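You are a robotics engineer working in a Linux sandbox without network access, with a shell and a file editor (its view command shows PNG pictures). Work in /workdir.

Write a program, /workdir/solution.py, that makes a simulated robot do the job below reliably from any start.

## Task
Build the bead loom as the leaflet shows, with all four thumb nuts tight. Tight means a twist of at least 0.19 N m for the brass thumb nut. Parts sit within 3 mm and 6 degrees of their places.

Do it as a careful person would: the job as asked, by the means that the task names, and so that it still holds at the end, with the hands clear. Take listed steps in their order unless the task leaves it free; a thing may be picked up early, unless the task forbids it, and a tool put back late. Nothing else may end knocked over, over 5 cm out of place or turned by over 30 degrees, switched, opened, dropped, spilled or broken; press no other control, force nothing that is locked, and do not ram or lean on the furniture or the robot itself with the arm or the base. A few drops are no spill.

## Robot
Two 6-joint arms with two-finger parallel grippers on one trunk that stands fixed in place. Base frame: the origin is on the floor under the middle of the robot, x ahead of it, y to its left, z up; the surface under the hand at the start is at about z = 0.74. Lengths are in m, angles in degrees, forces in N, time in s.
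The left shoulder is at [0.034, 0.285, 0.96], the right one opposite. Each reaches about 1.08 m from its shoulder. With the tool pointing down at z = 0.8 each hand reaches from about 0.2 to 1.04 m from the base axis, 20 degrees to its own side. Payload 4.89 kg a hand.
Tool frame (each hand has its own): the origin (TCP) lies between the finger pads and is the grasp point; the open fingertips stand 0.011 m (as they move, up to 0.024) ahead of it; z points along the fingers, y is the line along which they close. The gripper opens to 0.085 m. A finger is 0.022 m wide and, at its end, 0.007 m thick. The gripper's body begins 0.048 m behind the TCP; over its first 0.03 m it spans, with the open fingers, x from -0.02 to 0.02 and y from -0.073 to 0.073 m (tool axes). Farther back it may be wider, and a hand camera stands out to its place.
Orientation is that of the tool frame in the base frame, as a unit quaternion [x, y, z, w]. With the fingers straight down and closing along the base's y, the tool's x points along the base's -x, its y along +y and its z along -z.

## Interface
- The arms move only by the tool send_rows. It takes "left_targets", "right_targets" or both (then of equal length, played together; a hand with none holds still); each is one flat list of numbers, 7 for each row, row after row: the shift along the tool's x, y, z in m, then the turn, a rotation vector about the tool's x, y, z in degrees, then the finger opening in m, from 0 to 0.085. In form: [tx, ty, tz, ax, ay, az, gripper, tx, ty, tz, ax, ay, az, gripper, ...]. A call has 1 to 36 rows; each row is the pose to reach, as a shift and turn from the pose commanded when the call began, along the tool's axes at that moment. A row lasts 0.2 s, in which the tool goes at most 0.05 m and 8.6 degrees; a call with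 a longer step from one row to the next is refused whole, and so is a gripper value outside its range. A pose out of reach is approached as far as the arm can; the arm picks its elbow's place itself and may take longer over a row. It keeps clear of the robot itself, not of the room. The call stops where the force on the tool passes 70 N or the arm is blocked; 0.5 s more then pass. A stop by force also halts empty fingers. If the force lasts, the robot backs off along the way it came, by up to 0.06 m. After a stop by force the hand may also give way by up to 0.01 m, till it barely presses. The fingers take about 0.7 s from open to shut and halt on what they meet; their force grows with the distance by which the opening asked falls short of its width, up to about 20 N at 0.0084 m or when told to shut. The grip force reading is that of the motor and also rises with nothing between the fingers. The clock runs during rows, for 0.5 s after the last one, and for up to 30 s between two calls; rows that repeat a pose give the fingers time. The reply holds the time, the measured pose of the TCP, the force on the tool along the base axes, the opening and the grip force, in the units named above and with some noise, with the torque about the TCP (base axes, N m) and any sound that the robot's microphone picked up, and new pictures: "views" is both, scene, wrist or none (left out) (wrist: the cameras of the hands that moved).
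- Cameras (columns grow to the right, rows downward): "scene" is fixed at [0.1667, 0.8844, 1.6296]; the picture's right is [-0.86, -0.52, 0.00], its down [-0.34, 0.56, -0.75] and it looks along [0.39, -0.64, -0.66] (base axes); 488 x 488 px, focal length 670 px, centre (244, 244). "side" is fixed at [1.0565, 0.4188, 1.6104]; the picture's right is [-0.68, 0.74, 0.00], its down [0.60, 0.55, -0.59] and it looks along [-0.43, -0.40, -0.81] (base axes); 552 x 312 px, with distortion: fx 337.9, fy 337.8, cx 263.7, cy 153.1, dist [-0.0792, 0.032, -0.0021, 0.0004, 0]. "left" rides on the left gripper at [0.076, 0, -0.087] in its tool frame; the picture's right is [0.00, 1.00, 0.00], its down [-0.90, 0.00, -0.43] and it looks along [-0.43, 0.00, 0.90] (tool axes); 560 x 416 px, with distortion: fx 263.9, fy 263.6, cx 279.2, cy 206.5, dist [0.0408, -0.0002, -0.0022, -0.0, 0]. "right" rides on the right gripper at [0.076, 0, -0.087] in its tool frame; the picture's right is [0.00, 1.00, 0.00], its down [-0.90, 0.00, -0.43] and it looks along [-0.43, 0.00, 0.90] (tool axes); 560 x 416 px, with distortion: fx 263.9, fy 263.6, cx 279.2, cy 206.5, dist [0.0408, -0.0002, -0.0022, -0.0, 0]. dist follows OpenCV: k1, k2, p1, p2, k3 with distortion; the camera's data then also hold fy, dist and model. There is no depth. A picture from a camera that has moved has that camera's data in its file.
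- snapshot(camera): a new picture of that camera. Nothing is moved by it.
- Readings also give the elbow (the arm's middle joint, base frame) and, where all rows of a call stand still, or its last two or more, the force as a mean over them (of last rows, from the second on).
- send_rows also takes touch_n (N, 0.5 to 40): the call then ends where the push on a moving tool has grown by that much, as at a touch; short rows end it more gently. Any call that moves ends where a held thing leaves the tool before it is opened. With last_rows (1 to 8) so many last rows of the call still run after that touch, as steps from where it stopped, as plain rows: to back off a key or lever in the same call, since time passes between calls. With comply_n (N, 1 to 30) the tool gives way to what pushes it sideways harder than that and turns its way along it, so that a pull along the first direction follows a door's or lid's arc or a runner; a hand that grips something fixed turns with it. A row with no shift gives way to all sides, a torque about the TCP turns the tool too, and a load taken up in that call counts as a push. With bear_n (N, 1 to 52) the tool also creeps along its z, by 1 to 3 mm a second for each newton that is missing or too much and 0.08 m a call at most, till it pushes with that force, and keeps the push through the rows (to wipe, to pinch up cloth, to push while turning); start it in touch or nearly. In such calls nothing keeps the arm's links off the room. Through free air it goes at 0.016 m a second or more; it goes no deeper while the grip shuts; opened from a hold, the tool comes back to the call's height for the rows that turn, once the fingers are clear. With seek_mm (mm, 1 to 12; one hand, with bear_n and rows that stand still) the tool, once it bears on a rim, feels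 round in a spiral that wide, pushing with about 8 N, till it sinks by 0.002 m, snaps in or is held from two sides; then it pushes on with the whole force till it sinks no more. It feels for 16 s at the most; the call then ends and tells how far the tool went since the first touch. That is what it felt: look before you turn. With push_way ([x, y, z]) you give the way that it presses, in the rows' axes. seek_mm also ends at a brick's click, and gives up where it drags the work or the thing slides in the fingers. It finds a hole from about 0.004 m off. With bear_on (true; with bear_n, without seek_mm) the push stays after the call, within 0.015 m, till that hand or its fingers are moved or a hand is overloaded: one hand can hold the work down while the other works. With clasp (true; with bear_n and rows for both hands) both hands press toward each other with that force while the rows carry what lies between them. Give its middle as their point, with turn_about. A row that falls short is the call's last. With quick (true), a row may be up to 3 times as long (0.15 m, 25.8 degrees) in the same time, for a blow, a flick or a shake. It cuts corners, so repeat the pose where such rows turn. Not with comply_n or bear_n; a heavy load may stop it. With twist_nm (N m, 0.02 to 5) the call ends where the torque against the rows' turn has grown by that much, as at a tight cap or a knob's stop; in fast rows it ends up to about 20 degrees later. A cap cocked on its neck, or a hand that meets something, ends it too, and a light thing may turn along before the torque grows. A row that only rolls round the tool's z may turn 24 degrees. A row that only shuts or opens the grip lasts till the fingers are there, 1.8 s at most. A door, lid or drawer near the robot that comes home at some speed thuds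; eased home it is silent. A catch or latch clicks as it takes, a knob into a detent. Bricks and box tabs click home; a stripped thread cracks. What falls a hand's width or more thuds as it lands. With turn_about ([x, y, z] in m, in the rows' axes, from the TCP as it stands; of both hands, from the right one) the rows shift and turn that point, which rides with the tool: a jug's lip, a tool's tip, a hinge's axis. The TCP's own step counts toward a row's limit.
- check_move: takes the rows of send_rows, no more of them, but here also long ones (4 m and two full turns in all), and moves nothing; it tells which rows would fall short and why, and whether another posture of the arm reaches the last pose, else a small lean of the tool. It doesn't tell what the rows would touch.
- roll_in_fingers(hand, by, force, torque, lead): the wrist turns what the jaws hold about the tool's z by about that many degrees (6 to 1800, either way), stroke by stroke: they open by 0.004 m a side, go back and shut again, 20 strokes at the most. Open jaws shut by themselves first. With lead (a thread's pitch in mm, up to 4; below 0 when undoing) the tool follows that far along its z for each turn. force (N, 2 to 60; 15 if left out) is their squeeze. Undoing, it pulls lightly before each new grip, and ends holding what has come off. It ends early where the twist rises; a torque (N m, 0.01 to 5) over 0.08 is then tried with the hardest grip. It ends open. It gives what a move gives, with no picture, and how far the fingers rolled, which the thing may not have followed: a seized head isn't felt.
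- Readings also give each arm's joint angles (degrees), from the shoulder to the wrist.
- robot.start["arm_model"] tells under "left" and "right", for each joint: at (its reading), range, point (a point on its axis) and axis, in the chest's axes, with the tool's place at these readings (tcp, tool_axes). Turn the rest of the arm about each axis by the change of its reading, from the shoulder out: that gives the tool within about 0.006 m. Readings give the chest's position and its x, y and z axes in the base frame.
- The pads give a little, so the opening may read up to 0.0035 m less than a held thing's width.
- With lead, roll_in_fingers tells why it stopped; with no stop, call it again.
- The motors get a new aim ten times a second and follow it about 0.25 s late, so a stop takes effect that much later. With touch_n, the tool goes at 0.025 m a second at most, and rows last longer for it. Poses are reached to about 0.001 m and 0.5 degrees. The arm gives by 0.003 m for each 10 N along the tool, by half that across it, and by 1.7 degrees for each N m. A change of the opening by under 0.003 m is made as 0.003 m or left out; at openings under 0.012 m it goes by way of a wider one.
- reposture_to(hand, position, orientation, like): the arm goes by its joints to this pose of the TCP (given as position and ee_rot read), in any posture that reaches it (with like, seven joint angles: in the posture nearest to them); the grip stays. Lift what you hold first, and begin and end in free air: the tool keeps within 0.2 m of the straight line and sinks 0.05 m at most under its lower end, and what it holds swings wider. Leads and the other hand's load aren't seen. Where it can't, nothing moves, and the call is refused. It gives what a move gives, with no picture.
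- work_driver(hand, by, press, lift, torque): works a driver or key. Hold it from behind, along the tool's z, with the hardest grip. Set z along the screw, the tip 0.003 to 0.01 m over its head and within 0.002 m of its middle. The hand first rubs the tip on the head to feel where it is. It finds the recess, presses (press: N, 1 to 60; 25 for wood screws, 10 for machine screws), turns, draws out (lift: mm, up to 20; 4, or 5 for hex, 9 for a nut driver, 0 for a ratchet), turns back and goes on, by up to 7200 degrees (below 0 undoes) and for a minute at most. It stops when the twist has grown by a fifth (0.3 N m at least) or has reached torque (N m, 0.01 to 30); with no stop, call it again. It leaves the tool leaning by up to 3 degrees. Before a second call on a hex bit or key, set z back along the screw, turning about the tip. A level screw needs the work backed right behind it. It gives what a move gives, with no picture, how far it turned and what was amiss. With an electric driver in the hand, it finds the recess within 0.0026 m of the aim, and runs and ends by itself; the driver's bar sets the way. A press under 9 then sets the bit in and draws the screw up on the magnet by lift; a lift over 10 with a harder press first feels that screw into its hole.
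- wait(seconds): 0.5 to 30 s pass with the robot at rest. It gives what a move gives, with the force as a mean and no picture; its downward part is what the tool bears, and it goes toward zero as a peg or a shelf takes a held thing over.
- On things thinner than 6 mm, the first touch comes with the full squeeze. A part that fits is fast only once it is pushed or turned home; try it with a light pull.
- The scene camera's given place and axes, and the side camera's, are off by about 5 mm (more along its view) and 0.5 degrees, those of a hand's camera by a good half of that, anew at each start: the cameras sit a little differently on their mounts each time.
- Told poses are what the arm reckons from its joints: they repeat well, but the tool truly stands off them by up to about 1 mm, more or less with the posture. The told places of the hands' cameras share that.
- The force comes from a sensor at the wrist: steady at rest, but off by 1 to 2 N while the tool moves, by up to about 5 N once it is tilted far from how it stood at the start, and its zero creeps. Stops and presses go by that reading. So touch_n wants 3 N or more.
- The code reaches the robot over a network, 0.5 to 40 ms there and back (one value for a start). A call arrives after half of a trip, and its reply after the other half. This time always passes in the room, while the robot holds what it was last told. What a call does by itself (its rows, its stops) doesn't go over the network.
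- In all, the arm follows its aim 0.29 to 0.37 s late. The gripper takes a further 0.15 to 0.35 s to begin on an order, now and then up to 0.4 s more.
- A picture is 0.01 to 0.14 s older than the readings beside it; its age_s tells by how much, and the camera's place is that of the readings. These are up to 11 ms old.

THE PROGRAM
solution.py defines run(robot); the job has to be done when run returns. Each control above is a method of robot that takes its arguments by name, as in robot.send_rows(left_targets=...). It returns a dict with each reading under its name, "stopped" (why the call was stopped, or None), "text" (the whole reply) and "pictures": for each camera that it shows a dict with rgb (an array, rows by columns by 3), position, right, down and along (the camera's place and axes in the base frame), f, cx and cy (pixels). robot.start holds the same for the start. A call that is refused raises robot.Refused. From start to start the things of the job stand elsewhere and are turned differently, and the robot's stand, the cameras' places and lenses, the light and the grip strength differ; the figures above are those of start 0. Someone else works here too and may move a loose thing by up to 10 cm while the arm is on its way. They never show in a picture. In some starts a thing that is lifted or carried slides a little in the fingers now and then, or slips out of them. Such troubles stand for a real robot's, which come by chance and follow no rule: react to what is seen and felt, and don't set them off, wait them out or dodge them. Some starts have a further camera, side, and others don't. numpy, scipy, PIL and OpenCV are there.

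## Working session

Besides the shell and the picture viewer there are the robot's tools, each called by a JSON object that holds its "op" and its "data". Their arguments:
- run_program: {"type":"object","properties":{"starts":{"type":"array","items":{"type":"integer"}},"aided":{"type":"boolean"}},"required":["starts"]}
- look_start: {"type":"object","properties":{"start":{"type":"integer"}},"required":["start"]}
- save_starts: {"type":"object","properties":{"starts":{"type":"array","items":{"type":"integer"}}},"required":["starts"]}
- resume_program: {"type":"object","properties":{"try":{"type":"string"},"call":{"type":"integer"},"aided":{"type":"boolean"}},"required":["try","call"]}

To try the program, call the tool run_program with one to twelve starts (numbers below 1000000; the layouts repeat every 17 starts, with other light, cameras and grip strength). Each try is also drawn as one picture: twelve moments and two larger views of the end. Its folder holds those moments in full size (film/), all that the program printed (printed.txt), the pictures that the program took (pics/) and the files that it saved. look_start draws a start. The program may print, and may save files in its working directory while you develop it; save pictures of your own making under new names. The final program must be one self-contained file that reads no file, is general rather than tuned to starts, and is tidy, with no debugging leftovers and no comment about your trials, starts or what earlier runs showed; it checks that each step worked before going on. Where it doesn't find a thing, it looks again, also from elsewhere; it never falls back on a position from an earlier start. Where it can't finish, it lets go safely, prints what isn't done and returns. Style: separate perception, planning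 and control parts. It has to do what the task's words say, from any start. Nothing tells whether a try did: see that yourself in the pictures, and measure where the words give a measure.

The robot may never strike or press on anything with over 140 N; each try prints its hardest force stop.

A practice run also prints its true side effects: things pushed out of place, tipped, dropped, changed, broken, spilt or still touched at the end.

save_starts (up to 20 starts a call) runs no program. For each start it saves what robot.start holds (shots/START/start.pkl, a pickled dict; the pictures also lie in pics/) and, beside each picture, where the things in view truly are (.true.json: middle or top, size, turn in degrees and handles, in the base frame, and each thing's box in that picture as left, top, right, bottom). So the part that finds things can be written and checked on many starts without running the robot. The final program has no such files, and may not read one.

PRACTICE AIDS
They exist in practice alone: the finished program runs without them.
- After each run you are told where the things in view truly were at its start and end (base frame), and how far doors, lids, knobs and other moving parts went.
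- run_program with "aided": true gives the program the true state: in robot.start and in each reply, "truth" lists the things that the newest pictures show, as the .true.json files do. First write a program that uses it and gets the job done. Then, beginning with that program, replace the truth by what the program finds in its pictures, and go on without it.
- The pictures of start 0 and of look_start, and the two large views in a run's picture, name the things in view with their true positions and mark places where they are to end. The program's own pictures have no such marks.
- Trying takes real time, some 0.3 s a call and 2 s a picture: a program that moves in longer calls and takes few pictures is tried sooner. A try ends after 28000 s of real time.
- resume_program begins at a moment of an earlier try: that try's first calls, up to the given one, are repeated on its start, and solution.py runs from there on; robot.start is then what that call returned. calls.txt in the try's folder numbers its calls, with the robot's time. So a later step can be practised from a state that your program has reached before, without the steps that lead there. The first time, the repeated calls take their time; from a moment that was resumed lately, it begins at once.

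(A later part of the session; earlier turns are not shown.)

```bash
cd /workdir && cat src/10_shapes.py
```

```text
# ============================================================================ the things and their shapes
# An edge sample is a row: point, tangent, the normals of the two faces that meet there, and its kind.
# A hollow is darker inside than outside; bare steel is bluer than what lies behind it.

PLAIN, HOLLOW, STEEL = range(3)


def straight_edge(start, end, normal, other_normal, step, kind=PLAIN):
    start, end = np.asarray(start, float), np.asarray(end, float)
    length = np.linalg.norm(end - start)
    count = max(1, round((length - 2) / step))
    along = 1 + (np.arange(count) + 0.5) / count * (length - 2)
    rest = np.r_[unit(end - start), unit(normal), unit(other_normal), kind]
    return np.c_[start + along[:, None] * rest[:3], np.tile(rest, (count, 1))]


def ring_edge(radius, z, normal, other_normal, count, kind=PLAIN):
    """A circle round z; each normal is given as (outward, up)."""
    angle = (np.arange(count) + 0.5) * 2 * np.pi / count
    out = np.c_[np.cos(angle), np.sin(angle), np.zeros(count)]
    normals = [unit(n[0] * out + n[1] * Z) for n in (normal, other_normal)]
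    return np.c_[radius * out + z * Z, np.cross(Z, out), normals[0], normals[1], np.full(count, kind)]


def frame_edges(half_x, half_y, z, normal, other_normal, step, at=(0, 0), corner=0.0, kind=PLAIN):
    """A level rectangle without its corners; each normal is given as (outward, up)."""
    middle, edges = np.array([at[0], at[1], z], float), []
    for out, along, far, long in ((X, Y, half_x, half_y), (Y, X, half_y, half_x)):
        for side in (out, -out):
            normals = [n[0] * side + n[1] * Z for n in (normal, other_normal)]
            ends = [middle + far * side + sign * (long - corner) * along for sign in (-1, 1)]
            edges.append(straight_edge(*ends, *normals, step, kind))
    return np.vstack(edges)


def upright_edges(half_x, half_y, low, high, step, at=(0, 0)):
    return np.vstack([straight_edge((at[0] + a * half_x, at[1] + b * half_y, low),
                                    (at[0] + a * half_x, at[1] + b * half_y, high), a * X, b * Y, step)
                      for a, b in itertools.product((-1, 1), repeat=2)])


def turned_edges(profile, count, kind=PLAIN):
    """The circles of a turned part whose (radius, z) outline runs from its foot to its top."""
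    steps = np.diff(profile, axis=0)
    normals = [(0, -1)] + [(dz, -dr) for dr, dz in steps] + [(0, 1)]
    return np.vstack([ring_edge(*point, below, above, count, kind)
                      for point, below, above in zip(profile, normals, normals[1:])])


def flank_edges(cylinder, kind, eye, step=3.0):
    """The two lines that bound a cylinder as seen from a point."""
    toward = np.r_[eye[:2] - cylinder.at, 0]
    spread = math.degrees(math.acos(min(1.0, cylinder.radius / max(np.linalg.norm(toward), 1e-6))))
    edges = []
    for side in (-1, 1):
        out = turn(Z, side * spread) @ unit(toward)
        foot = np.r_[cylinder.at, 0] + cylinder.radius * out
        facing = np.cross(out, Z) * side
        edges.append(straight_edge(foot + cylinder.low * Z, foot + cylinder.high * Z,
                                   out + facing, out - facing, step, kind))
    return np.vstack(edges)


class Shape:
    """What a kind of thing looks like: solids that hide and block, and edges that show."""

    def __init__(self, name, solids, edges=(), flanks=(), material=None, coloured=None, opaque=None, up=Z):
        self.name, self.solids, self.flanks, self.up = name, solids, flanks, up
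        self.material, self.coloured, self.opaque = material, coloured or solids, opaque or solids
        self.fixed_edges = np.vstack(edges) if len(edges) else np.zeros((0, 13))
        self.corners = np.vstack([solid.corners() for solid in solids])
        self.radius = np.linalg.norm(self.corners, axis=1).max()

    def edges(self, eye):
        return np.vstack([self.fixed_edges] + [flank_edges(*flank, eye) for flank in self.flanks])

    def distance(self, points):
        return np.min([solid.distance(points) for solid in self.solids], axis=0)

    def filling(self, step):
        """Points spread evenly through the solids."""
        axes = [np.linspace(low + 1, high - 1, max(2, round((high - low) / step)))
                for low, high in zip(self.corners.min(0), self.corners.max(0))]
        points = np.stack(np.meshgrid(*axes), -1).reshape(-1, 3)
        return points[self.distance(points) < 0]


class Thing:
    def __init__(self, shape, where):
        self.shape, self.pose = shape, where

    @property
    def position(self):
        return self.pose[:3, 3]

    @property
    def tilt(self):
        """The angle from the way up that it has in the loom."""
        return angle_between(self.pose[:3, :3] @ self.shape.up, Z)

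    def distance(self, points):
        return self.shape.distance(place(inverse(self.pose), points))


UP, DOWN, OUT, IN = (0, 1), (0, -1), (1, 0), (-1, 0)

BASE_TOP, POCKET_FLOOR, RECESS_FLOOR, STUD_TOP = 23.0, 19.0, 19.0, 86.0
STUDS = [(x, y) for x in (-105.0, 105.0) for y in (-40.0, 40.0)]
NOTCH_OFFSET, NOTCH_DEPTH, AXLE_RADIUS = 19.0, 12.0, 3.0
TRAY_FLOOR, TRAY_RIM = 6.0, 13.0


def base_shape():
    edges = [frame_edges(150, 60, BASE_TOP, UP, OUT, 6),
             frame_edges(36, 26, BASE_TOP, UP, IN, 4, kind=HOLLOW)]
    edges += [frame_edges(32.6, 7.6, BASE_TOP, UP, IN, 3.5, at=stud, kind=HOLLOW) for stud in STUDS]
    solids = [Box((-36, -26, 0), (36, 26, RECESS_FLOOR))] + [Cylinder(3, BASE_TOP, STUD_TOP, at) for at in STUDS]
    for a in (-1, 1):
        solids += [Box((a * 36, -60, 0), (a * 150, 60, BASE_TOP)), Box((-40, a * 26, 0), (40, a * 60, BASE_TOP))]
    return Shape('loom base', solids, edges, [(Cylinder(3, STUD_TOP - 14, STUD_TOP - 2, at), PLAIN) for at in STUDS])


def cheek_shape():
    floor, inner, outer = 23 - NOTCH_DEPTH, NOTCH_OFFSET - 3.4, NOTCH_OFFSET + 3.4
    edges = [frame_edges(30.5, 5.5, -23, DOWN, (1, -1), 3), frame_edges(32, 7, -21.5, (1, -1), OUT, 3),
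             upright_edges(32, 7, -21.5, 22.4, 3)]
    edges += [ring_edge(3.3, 23 * up, (0, up), IN, 14, kind=HOLLOW) for up in (-1, 1)]
    for a, b in itertools.product((-1, 1), repeat=2):
        for start, end in ((0, inner - 1.5), (outer + 1.5, 32)):
            edges.append(straight_edge((a * start, b * 7, 22.4), (a * end, b * 7, 22.4), b * Y, b * Y + Z, 2.5))
            edges.append(straight_edge((a * start, b * 6.4, 23), (a * end, b * 6.4, 23), Z, b * Y + Z, 2.5))
        edges.append(straight_edge((a * inner, b * 7, floor), (a * outer, b * 7, floor), Z, b * Y, 2.5))
        wall, facing = a * (NOTCH_OFFSET + b * 3.4), -a * b * X
        edges += [straight_edge((wall, y, floor), (wall, y, 21.5), facing, y * Y, 2.5) for y in (-7, 7)]
        edges.append(straight_edge((wall, -6.4, 21.5), (wall, 6.4, 21.5), facing, facing + Z, 2.5))
        lip = wall + a * b * 1.5
        edges.append(straight_edge((lip, -6.4, 23), (lip, 6.4, 23), Z, facing + Z, 2.5))
    for a in (-1, 1):
        edges.append(straight_edge((a * 32, -6.4, 22.4), (a * 32, 6.4, 22.4), a * X, a * X + Z, 2.5))
        edges.append(straight_edge((a * 31.4, -6.4, 23), (a * 31.4, 6.4, 23), Z, a * X + Z, 2.5))
    solids = [Box((-32, -7, -23), (32, 7, floor)), Box((-inner, -7, floor), (inner, 7, 23))]
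    solids += [Box((a * outer, -7, floor), (a * 32, 7, 23)) for a in (-1, 1)]
    return Shape('cheek', solids, edges, material='red wood', coloured=[Box((-32, -7, -23), (32, 7, 23))])


def keeper_shape():
    edges = [frame_edges(32, 7, -2.5, DOWN, OUT, 2.5), upright_edges(32, 7, -2.5, 6.5, 2.5)]
    edges += [ring_edge(3.3, z, (0, np.sign(z)), IN, 14, kind=HOLLOW) for z in (-2.5, 7.5)]
    solids = [Box((-32, -7, -2.5), (32, 7, 7.5))]
    for a in (-1, 1):
        edges.append(straight_edge((-32, a * 7, 6.5), (32, a * 7, 6.5), a * Y, a * Y + Z, 2.5))
        edges.append(straight_edge((-32, a * 6, 7.5), (32, a * 6, 7.5), Z, a * Y + Z, 2.5))
        edges.append(straight_edge((a * 32, -6, 7.5), (a * 32, 6, 7.5), Z, a * X, 2.0))
        edges.append(frame_edges(2.4, 6.5, -7.5, DOWN, OUT, 2.5, at=(a * NOTCH_OFFSET, 0)))
        edges.append(upright_edges(3, 6.8, -6.5, -2.5, 2.5, at=(a * NOTCH_OFFSET, 0)))
        solids.append(Box((a * NOTCH_OFFSET - 3, -6.8, -7.5), (a * NOTCH_OFFSET + 3, 6.8, -2.5)))
    return Shape('keeper', solids, edges, material='dark wood')


def nut_shape():
    edges = [turned_edges([(11.4, -3), (12.2, -2.2), (12.2, 6.2), (11.4, 7)], 30),
             ring_edge(6.0, -7, DOWN, OUT, 14)]
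    edges += [ring_edge(3.55, 7 * up, (0, up), IN, 14, kind=HOLLOW) for up in (-1, 1)]
    solids = [Cylinder(12.2, -3, 7), Cylinder(6.0, -7, -3)]
    return Shape('nut', solids, edges, [(Cylinder(12.2, -2.5, 6.5), PLAIN)], 'brass')


def bar_shape(name, radius, seen, kind, coloured=None, axle=2.7, tip=51.6, shoulder=2):
    """Shiny steel mirrors its surroundings along its outline, and so is seen thinner than it is."""
    body = turned_edges([(seen - shoulder, -32), (seen, -32 + shoulder), (seen, 32 - shoulder), (seen - shoulder, 32)], round(2.2 * radius), kind)
    tips = [ring_edge(axle, tip * end, (0, end), OUT, 10, STEEL) for end in (-1, 1)]
    flanks = [(Cylinder(seen, -29, 29), kind), (Cylinder(axle, 33, 51), STEEL), (Cylinder(axle, -51, -33), STEEL)]
    solids = [Cylinder(radius, -32, 32), Cylinder(AXLE_RADIUS, -52, 52)]
    return Shape(name, solids, [body] + tips, flanks, 'steel', coloured, [Cylinder(seen, -32, 32), solids[1]], up=Y)


def dish_shape():
    edges = [frame_edges(35, 25, 8, UP, OUT, 3, corner=5), frame_edges(32, 22, 8.7, UP, IN, 3, corner=3, kind=HOLLOW),
             frame_edges(34, 24, -6.8, DOWN, OUT, 3, corner=5)]
    solids = [Box((-35, -25, -9), (35, 25, -6))]
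    for a in (-1, 1):
        solids += [Box((a * 32, -25, -9), (a * 35, 25, 9)), Box((-35, a * 22, -9), (35, a * 25, 9))]
    return Shape('dish', solids, edges, material='teal', coloured=[Box((-35, -25, -9), (35, 25, 9))])


def tray_shape(cradles=()):
    half_x, half_y = 125, 105
    edges = [frame_edges(half_x - 0.5, half_y - 0.5, TRAY_RIM - 0.8, UP, OUT, 6, corner=6),
             frame_edges(half_x - 3.7, half_y - 3.7, TRAY_RIM - 0.8, UP, IN, 6, corner=6, kind=HOLLOW)]
    solids = [Box((-half_x, -half_y, 0), (half_x, half_y, TRAY_FLOOR))]
    for a in (-1, 1):
        solids += [Box((a * (half_x - 4), -half_y, 0), (a * half_x, half_y, TRAY_RIM)),
                   Box((-half_x, a * (half_y - 4), 0), (half_x, a * half_y, TRAY_RIM))]
    for x, y in cradles:
        solids.append(Box((x - 4, y - 8.5, 0), (x + 4, y + 8.5, 19)))
        for a in (-1, 1):
            solids.append(Box((x - 4, y + a * 4.2, 19), (x + 4, y + a * 8.5, 25.5)))
            edges.append(frame_edges(4, 2.15, 25.5, UP, OUT, 3, at=(x, y + a * 6.35)))
    return Shape('tray', solids, edges)


BASE, CHEEK, KEEPER, NUT, DISH = base_shape(), cheek_shape(), keeper_shape(), nut_shape(), dish_shape()
ROLLER = bar_shape('roller', 11.0, 11.0, PLAIN, [Cylinder(AXLE_RADIUS, 34, 52), Cylinder(AXLE_RADIUS, -52, -34)])
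SPRING = bar_shape('spring bar', 7.0, 6.0, STEEL)
BARS = (ROLLER, SPRING)
PLAIN_TRAY, BAR_TRAY = tray_shape(), tray_shape(list(itertools.product((8.3, 92.3), (-60.7, -16.6, 27.5, 71.5))))
LEAFLET = Shape('leaflet', [Box((0, -212, 0), (260, 212, 300))])
LEAFLET_LEAN = 31.0
TABLE = Shape('table', [Box((-2000, -2000, -100), (2000, 2000, 0))])


class Seat:
    """A part's place in the base's frame, and how far above it the part meets what guides it in."""

    def __init__(self, shape, position, entry):
        self.shape, self.pose, self.entry = shape, pose(position, align(shape.up, Z)), entry


CHEEK_TOP = POCKET_FLOOR + 46
AXLE_HEIGHT, KEEPER_TOP = CHEEK_TOP - NOTCH_DEPTH + AXLE_RADIUS, CHEEK_TOP + 10
SEATS = (  # in the leaflet's order
    [Seat(CHEEK, (*stud, CHEEK_TOP - 23), STUD_TOP - POCKET_FLOOR) for stud in STUDS]
    + [Seat(DISH, (0, 0, RECESS_FLOOR + 9), BASE_TOP - RECESS_FLOOR)]
    + [Seat(SPRING, (end * (105 - NOTCH_OFFSET), 0, AXLE_HEIGHT), 16) for end in (-1, 1)]
    + [Seat(ROLLER, (end * (105 + NOTCH_OFFSET), 0, AXLE_HEIGHT), 20) for end in (-1, 1)]
    + [Seat(KEEPER, (*stud, KEEPER_TOP - 7.5), STUD_TOP - CHEEK_TOP) for stud in STUDS]
    + [Seat(NUT, (*stud, KEEPER_TOP + 7), STUD_TOP - KEEPER_TOP) for stud in STUDS])


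# The hand, in its tool frame.

CAMERA_MOUNT = pose((76.3, -0.1, -86.65), turn(Y, -25.49) @ turn(Z, 90))
FULLY_OPEN = 85.0


def fingertip(opening):
    """How far the fingertips stand ahead of the TCP; they swing forward as they close."""
    link, lever = 58.8, 37.6
    return 10.7 + math.sqrt(link ** 2 - (lever - (FULLY_OPEN - opening) / 2) ** 2) - math.sqrt(link ** 2 - lever ** 2)


@functools.lru_cache(200)
def hand_shape(opening):
    tip, gap = fingertip(opening), opening / 2
    solids = [Box((-20, -45, -140), (20, 45, -55))]
    for a in (-1, 1):
        solids += [Box((-11, a * gap, tip - 37.5), (11, a * (gap + 6.6), tip - 3)),
                   Box((-8, a * gap, tip - 6), (8, a * (gap + 6.6), tip)),
                   Box((-8, a * (gap + 6.6), tip - 40), (8, a * (gap + 13.5), tip - 6)),
                   Box((-14, a * (gap + 0.5), tip - 60), (14, a * (gap + 20), tip - 37)),
                   Box((-20, a * (0.75 * gap + 1), tip - 110), (20, a * (gap + 31), tip - 46)),
                   Box((-20, a * (gap + 31), tip - 110), (20, a * (gap + 48), tip - 58))]
    return Shape('hand', solids)


@functools.cache
def hand_points(opening):
    """Points all over the hand, with its camera and wrist."""
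    behind = [Box((-40, -40, -290), (40, 40, -78)), Box((40, -46, -125), (100, 46, -74))]
    return np.vstack([solid.shell for solid in hand_shape(opening).solids + behind])


def pads_shape(opening):
    """The edges of the finger pads that the hand's own camera sees."""
    tip, gap, edges = fingertip(opening), opening / 2, []
    for a in (-1, 1):
        edges += [straight_edge((-11, a * gap, tip - 30), (-11, a * gap, tip - 5), -X, -a * Y, 2),
                  straight_edge((-6, a * gap, tip), (6, a * gap, tip), Z, -a * Y, 2),
                  straight_edge((11, a * (gap + 6.55), tip - 36), (11, a * (gap + 6.55), tip - 5), X, a * Y, 2.5),
                  straight_edge((11, a * (gap + 1.45), tip - 36), (11, a * (gap + 1.45), tip - 5), X, X, 2.5),
                  straight_edge((11, a * (gap + 1), tip - 37.4), (11, a * (gap + 7), tip - 37.4), X, -Z, 1.2),
                  straight_edge((10.1, a * (gap + 0.3), tip - 2.1), (10.1, a * (gap + 6.6), tip - 2.1), X, Z, 1.0)]
    return Shape('pads', [Box((-1, -1, 100), (1, 1, 101))], edges)
```

```bash
cd /workdir && cat src/20_view.py
```

```text
# ============================================================================ perception: pictures

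HUE_GAIN, STEEL_GAIN = 3.0, 300.0


def ramp(values, zero, one):
    return np.clip((values - zero) / (one - zero), 0, 1)


def sample(image, pixels, border=0.0):
    """The image's values at pixel positions, of any array shape."""
    flat = np.asarray(pixels, np.float32).reshape(-1, 2)
    grid = np.pad(flat, ((0, -len(flat) % 1000), (0, 0))).reshape(-1, 1000, 2)
    if not len(flat):
        return np.zeros(pixels.shape[:-1] + image.shape[2:], np.float32)
    values = cv2.remap(image, grid, None, cv2.INTER_LINEAR, borderValue=(border,) * 4)
    return values.reshape((-1,) + image.shape[2:])[:len(flat)].reshape(pixels.shape[:-1] + image.shape[2:])


class Camera:
    """What is learnt about a hand's camera: how it and its arm stand off their told places, and its colour cast."""

    def __init__(self):
        self.error, self.bias = np.eye(4), np.zeros(3)
        self.cast = np.array([0.04, -0.29])


def told_camera_pose(picture):
    left, _, right = np.linalg.svd(np.c_[picture['right'], picture['down'], picture['along']])
    return pose(1000 * np.asarray(picture['position']), left @ right)


class View:
    """One picture of a hand's camera."""

    def __init__(self, picture, camera, opening):
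        self.camera, self.opening = camera, opening
        self.told = told_camera_pose(picture)
        self.hand_shape = hand_shape(opening)
        self.focal = np.array([picture['f'], picture.get('fy', picture['f'])], float)
        self.centre = np.array([picture['cx'], picture['cy']], float)
        self.distortion = np.asarray(picture.get('dist', np.zeros(5)), float)
        self.rgb = np.asarray(picture['rgb'])
        self.size = np.array(self.rgb.shape[1::-1])
        self.materials = {}

    @property
    def pose(self):
        return shifted(self.told, self.camera.bias) @ self.camera.error

    @property
    def tool(self):
        return shifted(self.told, self.camera.bias) @ inverse(CAMERA_MOUNT)

    @property
    def hand(self):
        return Thing(self.hand_shape, self.tool)

    @property
    def eye(self):
        return self.pose[:3, 3]

    def project(self, points):
        """Pixel positions; points behind or far beside the camera land outside the picture."""
        local = place(inverse(self.pose), points)
        depth = np.maximum(local[..., 2], 1e-3)
        x, y = np.clip(local[..., 0] / depth, -3, 3), np.clip(local[..., 1] / depth, -3, 3)
        k1, k2, p1, p2, k3 = self.distortion
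        r2 = x * x + y * y
        radial = 1 + r2 * (k1 + r2 * (k2 + r2 * k3))
        bent = np.stack([x * radial + 2 * p1 * x * y + p2 * (r2 + 2 * x * x),
                         y * radial + p1 * (r2 + 2 * y * y) + 2 * p2 * x * y], -1)
        return bent * self.focal + self.centre

    def inside(self, pixels, margin=5):
        return ((pixels > margin) & (pixels < self.size - 1 - margin)).all(-1)

    def smooth(self):
        return cv2.GaussianBlur(self.rgb.astype(np.float32), (0, 0), 0.7)

    def slopes(self):
        """Changes along columns and rows: of colour, where hue counts more than mere shade, and last of blueness."""
        hue = (self.smooth + 10) / np.linalg.norm(self.smooth + 10, axis=2, keepdims=True)
        blueness = np.log(self.smooth + 8) @ np.float32((0.4, -1.4, 1.0))
        slopes = []
        for way in ((1, 0), (0, 1)):
            colour, blue = (cv2.Scharr(image, cv2.CV_32F, *way) / 32 for image in (self.smooth, blueness))
            shade = hue * (colour * hue).sum(2, keepdims=True)
            slopes.append(np.dstack([HUE_GAIN * (colour - shade) + 0.9 * shade, STEEL_GAIN * blue]))
        return slopes

    def clear(self):
        """1 where the picture shows the room, 0 where the hand is in the way."""
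        return self.beside([self.hand])

    def beside(self, things):
        """1 where the picture shows none of the things, else 0."""
        mask = np.zeros(self.rgb.shape[:2], np.uint8)
        for thing in things:
            for solid in thing.shape.solids:
                points = place(thing.pose, solid.shell)
                points = points[(points - self.eye) @ self.pose[:3, 2] > 5]
                if len(points):
                    cv2.fillConvexPoly(mask, cv2.convexHull(np.round(self.project(points)).astype(np.int32)), 1)
        return 1 - cv2.dilate(mask, np.ones((7, 7), np.uint8)).astype(np.float32)

    def tint(self):
        """Per pixel: log red over green, log blue over green, and log brightness against the room's."""
        red, green, blue = np.log(self.smooth + 4).transpose(2, 0, 1)
        return np.dstack([red - green, blue - green, green - np.median(green[self.clear > 0])])

    def material(self, name):
        """How much each pixel looks like a material, from 0 to 1."""
        key = (name, *self.camera.cast)
        if key not in self.materials:
            self.materials[key] = self.classify(name)
        return self.materials[key]

    def classify(self, name):
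        red, blue, light = (self.tint - np.r_[self.camera.cast, 0]).astype(np.float32).transpose(2, 0, 1)
        cool = blue + 0.6 * red
        return {
            'mat': lambda: ramp(red, -0.02, -0.09) * ramp(red, -0.36, -0.28) * ramp(cool, 0.14, 0.08),
            'table': lambda: ramp(red - blue, 0.25, 0.35),
            'paper': lambda: cv2.morphologyEx(
                cv2.medianBlur(ramp(np.abs(red), 0.12, 0.07) * ramp(blue, 0.04, 0.1) * ramp(light, -0.15, 0.05), 3),
                cv2.MORPH_CLOSE, np.ones((45, 45), np.uint8)),
            'red wood': lambda: ramp(red, 0.37, 0.47) * ramp(cool, -0.2, -0.1) * ramp(blue, -0.03, -0.11),
            'dark wood': lambda: ramp(light, -0.4, -0.75) * ramp(cool, 0.08, 0.16) * ramp(red, 0.12, 0.22)
            * ramp(blue, -0.2, -0.1),
            'teal': lambda: ramp(red - 0.5 * blue, -0.27, -0.36),
            'brass': lambda: ramp(cool, -0.12, -0.24),
            'steel': lambda: cv2.morphologyEx(ramp(cool, 0.05, 0.15) * ramp(red, 0.26, 0.16) * ramp(red, -0.2, -0.1),
                                              cv2.MORPH_TOPHAT, np.ones((29, 29), np.uint8)),
        }[name]()


def hidden(points, eye, things):
    """Which of the points the things hide from an eye; a point on a surface is not hidden by it."""
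    covered = np.zeros(len(points), bool)
    if not len(points):
        return covered
    reach = np.linalg.norm(points - eye, axis=1)
    rays = (points - eye) / reach[:, None]
    for thing in things:
        toward = thing.position - eye
        along = rays @ toward
        near = np.flatnonzero((toward @ toward - along ** 2 < thing.shape.radius ** 2)
                              & (along - thing.shape.radius < reach) & ~covered)
        if len(near):
            local_eye, local_rays = place(inverse(thing.pose), eye), rays[near] @ thing.pose[:3, :3]
            for solid in thing.shape.opaque:
                enter, leave = solid.span(local_eye, local_rays)
                covered[near] |= (np.minimum(leave, reach[near]) - enter > 3.0) & (leave > 0) \
                    | (leave - enter > 0.3) & (leave > 0) & (enter < reach[near] - 8)
    return covered


def crowded(pixels, along, points, tangents, outer, gap=2.8):
    """Which samples lie too close to another edge in the picture to be told from it."""
    pairs = cKDTree(pixels).query_pairs(5.0, output_type='ndarray')
    i, j = np.vstack([pairs, pairs[:, ::-1]]).T
    apart = pixels[j] - pixels[i]
    across = np.abs(apart[:, 0] * along[i, 1] - apart[:, 1] * along[i, 0])
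    other_edge = np.linalg.norm(np.cross(points[j] - points[i], tangents[i]), axis=1) > 0.75
    other_edge &= np.abs((tangents[i] * tangents[j]).sum(1)) > 0.97
    clash = (across < gap) & (np.abs((along[i] * along[j]).sum(1)) > 0.8) & other_edge & (outer[j] | ~outer[i])
    return np.isin(np.arange(len(pixels)), i[clash])


class Edges:
    """The edge samples of a thing that a view should show, and where it does show them."""

    def __init__(self, thing, view, blockers):
        eye = place(inverse(thing.pose), view.eye)
        rows = thing.shape.edges(eye)
        sight = unit(eye - rows[:, :3])
        facing = np.c_[(sight * rows[:, 6:9]).sum(1), (sight * rows[:, 9:12]).sum(1)]
        points = place(thing.pose, rows[:, :3])
        keep = (facing.max(1) > 0.03) & (np.abs((sight * rows[:, 3:6]).sum(1)) < 0.93)
        keep &= view.inside(view.project(points)) & ((rows[:, 12] != STEEL) | (facing.min(1) < 0.03))
        keep[keep] = ~hidden(points[keep], view.eye, [thing] + blockers)
        rows, points, outer = rows[keep], points[keep], facing[keep].min(1) < 0.03
        pixels = view.project(points)
        along = unit(view.project(points + 0.1 * rows[:, 3:6] @ thing.pose[:3, :3].T) - pixels)
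        keep = ~crowded(pixels, along, rows[:, :3], rows[:, 3:6], outer) if len(rows) else np.zeros(0, bool)
        rows, self.view, self.along, self.pixels = rows[keep], view, along[keep], pixels[keep]
        self.local, self.kind = rows[:, :3], rows[:, 12:]
        self.plain = np.where(outer[keep] | (rows[:, 12] == HOLLOW), 1.0, 0.3)
        self.normal = np.c_[-self.along[:, 1], self.along[:, 0]]
        away = rows[:, 9:12] + (self.kind == STEEL) * rows[:, 6:9]
        away = view.project(place(thing.pose, self.local + 0.1 * away)) - self.pixels
        self.falling = -np.sign((away * self.normal).sum(1, keepdims=True))

    def measure(self, reach):
        """Finds the likeliest step of colour across each sample, within a reach in pixels."""
        steps = np.arange(-reach - 0.5, reach + 0.6, 0.25)
        line = self.pixels[:, None] + steps[None, :, None] * self.normal[:, None]
        slope = sum(sample(image, line + side * self.along[:, None]) * self.normal[:, None, k:k + 1]
                    for side in (-1, 0, 1) for k, image in enumerate(self.view.slopes)) / 3
        strength = np.linalg.norm(slope[..., :3], axis=2)
        strength *= np.where((self.kind == HOLLOW) & (self.falling * slope[..., :3].sum(2) < 0), 0.3, 1)
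        strength = np.where(self.kind == STEEL, self.falling * slope[..., 3], strength)
        strength = ndimage.gaussian_filter1d(strength, 1.6, axis=1)
        middle = strength[:, 1:-1]
        peaks = (middle > np.maximum(strength[:, :-2], 0)) & (middle >= strength[:, 2:])
        score = peaks * middle * np.exp(-0.5 * (steps[1:-1] / (0.7 * reach)) ** 2)
        row, best = np.arange(len(score)), score.argmax(1) + 1
        before, peak, after = (strength[row, best + k] for k in (-1, 0, 1))
        self.offset = steps[best] + 0.125 * (before - after) / np.minimum(before - 2 * peak + after, -1e-6)
        self.weight = ramp(peak, 3, 14) * peaks[row, best - 1]
        self.found = self.pixels + self.offset[:, None] * self.normal
        return self

    def misfit(self, where):
        """Residuals in pixels at a pose, the points, and how the residuals grow as the points move."""
        points = place(where, self.local)
        pixels = self.view.project(points)
        gradient = np.stack([((self.view.project(points + 0.01 * axis) - pixels) * self.normal).sum(1) / 0.01
                             for axis in (X, Y, Z)], 1)
        return ((pixels - self.found) * self.normal).sum(1), points, gradient

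    def agreement(self):
        return self.weight * np.exp(-0.5 * (self.offset / np.where(self.kind[:, 0] == STEEL, 1.5, 0.8)) ** 2)


def motion_rows(points, gradient, frame):
    """How residuals grow as their points shift along and turn about the axes of a frame."""
    return np.c_[gradient @ frame[:3, :3], np.cross(points - frame[:3, 3], gradient) @ frame[:3, :3]]


def robust_weights(residual, weight, reach):
    return weight / (1 + (residual / max(0.45, reach / 4)) ** 2) / 0.6 ** 2


def looseness(shift, degrees):
    """Spreads of a pose: along, then about, the axes of the frame that a fit is given."""
    return np.r_[np.broadcast_to(shift, 3), np.radians(np.broadcast_to(degrees, 3))]


FLAT = looseness((10, 10, 0.05), (0.02, 0.02, 20))
UPRIGHT = looseness(10, (0.02, 0.02, 20))
FREE = looseness(10, 20)
BETWEEN_PADS = looseness((4, 0.2, 4), (0.2, 10, 0.3))


def fit(thing, views, others=(), spread=FLAT, reaches=(5, 3, 2, 1.5), axes=None):
    """Moves a thing so that its edges lie on those of the views."""
    frame = pose(thing.position, axes)
    held, twist = inverse(frame) @ thing.pose, np.zeros(6)
    for reach in reaches:
        seen = [Edges(thing, view, [view.hand, *others]).measure(reach) for view in views]
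        for _ in range(3):
            normal, pull = np.diag(spread ** -2.0), -twist / spread ** 2
            for edges in seen:
                residual, points, gradient = edges.misfit(thing.pose)
                rows = motion_rows(points, gradient, pose(thing.position, axes))
                weight = robust_weights(residual, edges.weight, reach)
                normal, pull = normal + rows.T @ (rows * weight[:, None]), pull - rows.T @ (residual * weight)
            twist = twist + np.linalg.solve(normal, pull)
            thing.pose = frame @ twist_pose(twist) @ held
    return Match(thing, views, others)


class Match:
    """How well the views bear out a thing at its pose."""

    def __init__(self, thing, views, others=()):
        seen = [Edges(thing, view, [view.hand, *others]).measure(2) for view in views]
        agreed = sum(edges.agreement() @ edges.plain for edges in seen)
        self.shown = sum(edges.plain.sum() for edges in seen)
        self.share = agreed / max(self.shown, 15)
        self.evidence = agreed - 0.35 * self.shown


def rough_camera_shift(views):
    """The shift of a camera on its hand that best lays the edges of the finger pads on edges of the views."""
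    across = np.arange(-9, 9.1, 0.75)
    shifts = np.array(list(itertools.product(across, across, np.arange(-13.5, 14, 1.5))))
    score = -0.1 * (shifts ** 2) @ (1, 1, 0.4)
    for view in views:
        edges = Edges(Thing(pads_shape(view.opening), view.tool), view, [])
        pixels = view.project(place(view.tool, edges.local) - (shifts @ view.pose[:3, :3].T)[:, None])
        slope = sum(sample(image, pixels) * edges.normal[:, k:k + 1] for k, image in enumerate(view.slopes))
        score += ramp(np.linalg.norm(slope[..., :3], axis=2), 1, 10).sum(1)
    return shifts[score.argmax()]


def calibrate(camera, views, base, reaches=(9, 6, 4, 3, 2, 1.5)):
    """Finds how a camera sits on its hand, from the finger pads and from the base in several views."""
    spread = np.r_[looseness((20, 20, 5), (0.05, 0.05, 10)), looseness(4, 0.3)]
    start, twist = base.pose, np.zeros(12)
    camera.error = np.eye(4)
    twist[6:9] = rough_camera_shift(views)
    camera.error = twist_pose(twist[6:])
    pads = [Thing(pads_shape(view.opening), view.tool) for view in views]
    for reach in reaches:
        seen = [(base, Edges(base, view, [view.hand]).measure(reach)) for view in views]
        seen += [(pad, Edges(pad, view, []).measure(min(3, 1.5 * reach))) for pad, view in zip(pads, views)]
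        for _ in range(3):
            normal, pull = np.diag(spread ** -2.0), -twist / spread ** 2
            for thing, edges in seen:
                residual, points, gradient = edges.misfit(thing.pose)
                rows = np.c_[motion_rows(points, gradient, base.pose) * (thing is base),
                             -motion_rows(points, gradient, edges.view.pose)]
                weight = robust_weights(residual, edges.weight, reach) * (1 if thing is base else 0.5)
                normal, pull = normal + rows.T @ (rows * weight[:, None]), pull - rows.T @ (residual * weight)
            twist = twist + np.linalg.solve(normal, pull)
            base.pose, camera.error = start @ twist_pose(twist[:6]), twist_pose(twist[6:])
    return Match(base, views)


def balance_colours(camera, views, base):
    """Takes the camera's colour cast from the base's wood and the mat round it."""
    along = np.linspace(-140, 140, 29)
    tints = []
    for across, z in (((-20, -10, 0, 10, 20), BASE_TOP), ((-90, -80, 80, 90), 0)):
        points = place(base.pose, [(x, y, z) for x in along for y in across])
        found = []
        for view in views:
            pixels = view.project(points)
            shown = (sample(view.clear, pixels) > 0.99) & ~hidden(points, view.eye, [base])
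            found.append(sample(view.tint, pixels[shown])[:, :2])
        tints.append(np.median(np.vstack(found), axis=0))
    wood, mat = tints
    camera.cast = (wood + mat) / 2 if wood[0] - mat[0] > 0.18 else wood - (0.16, -0.11)
```

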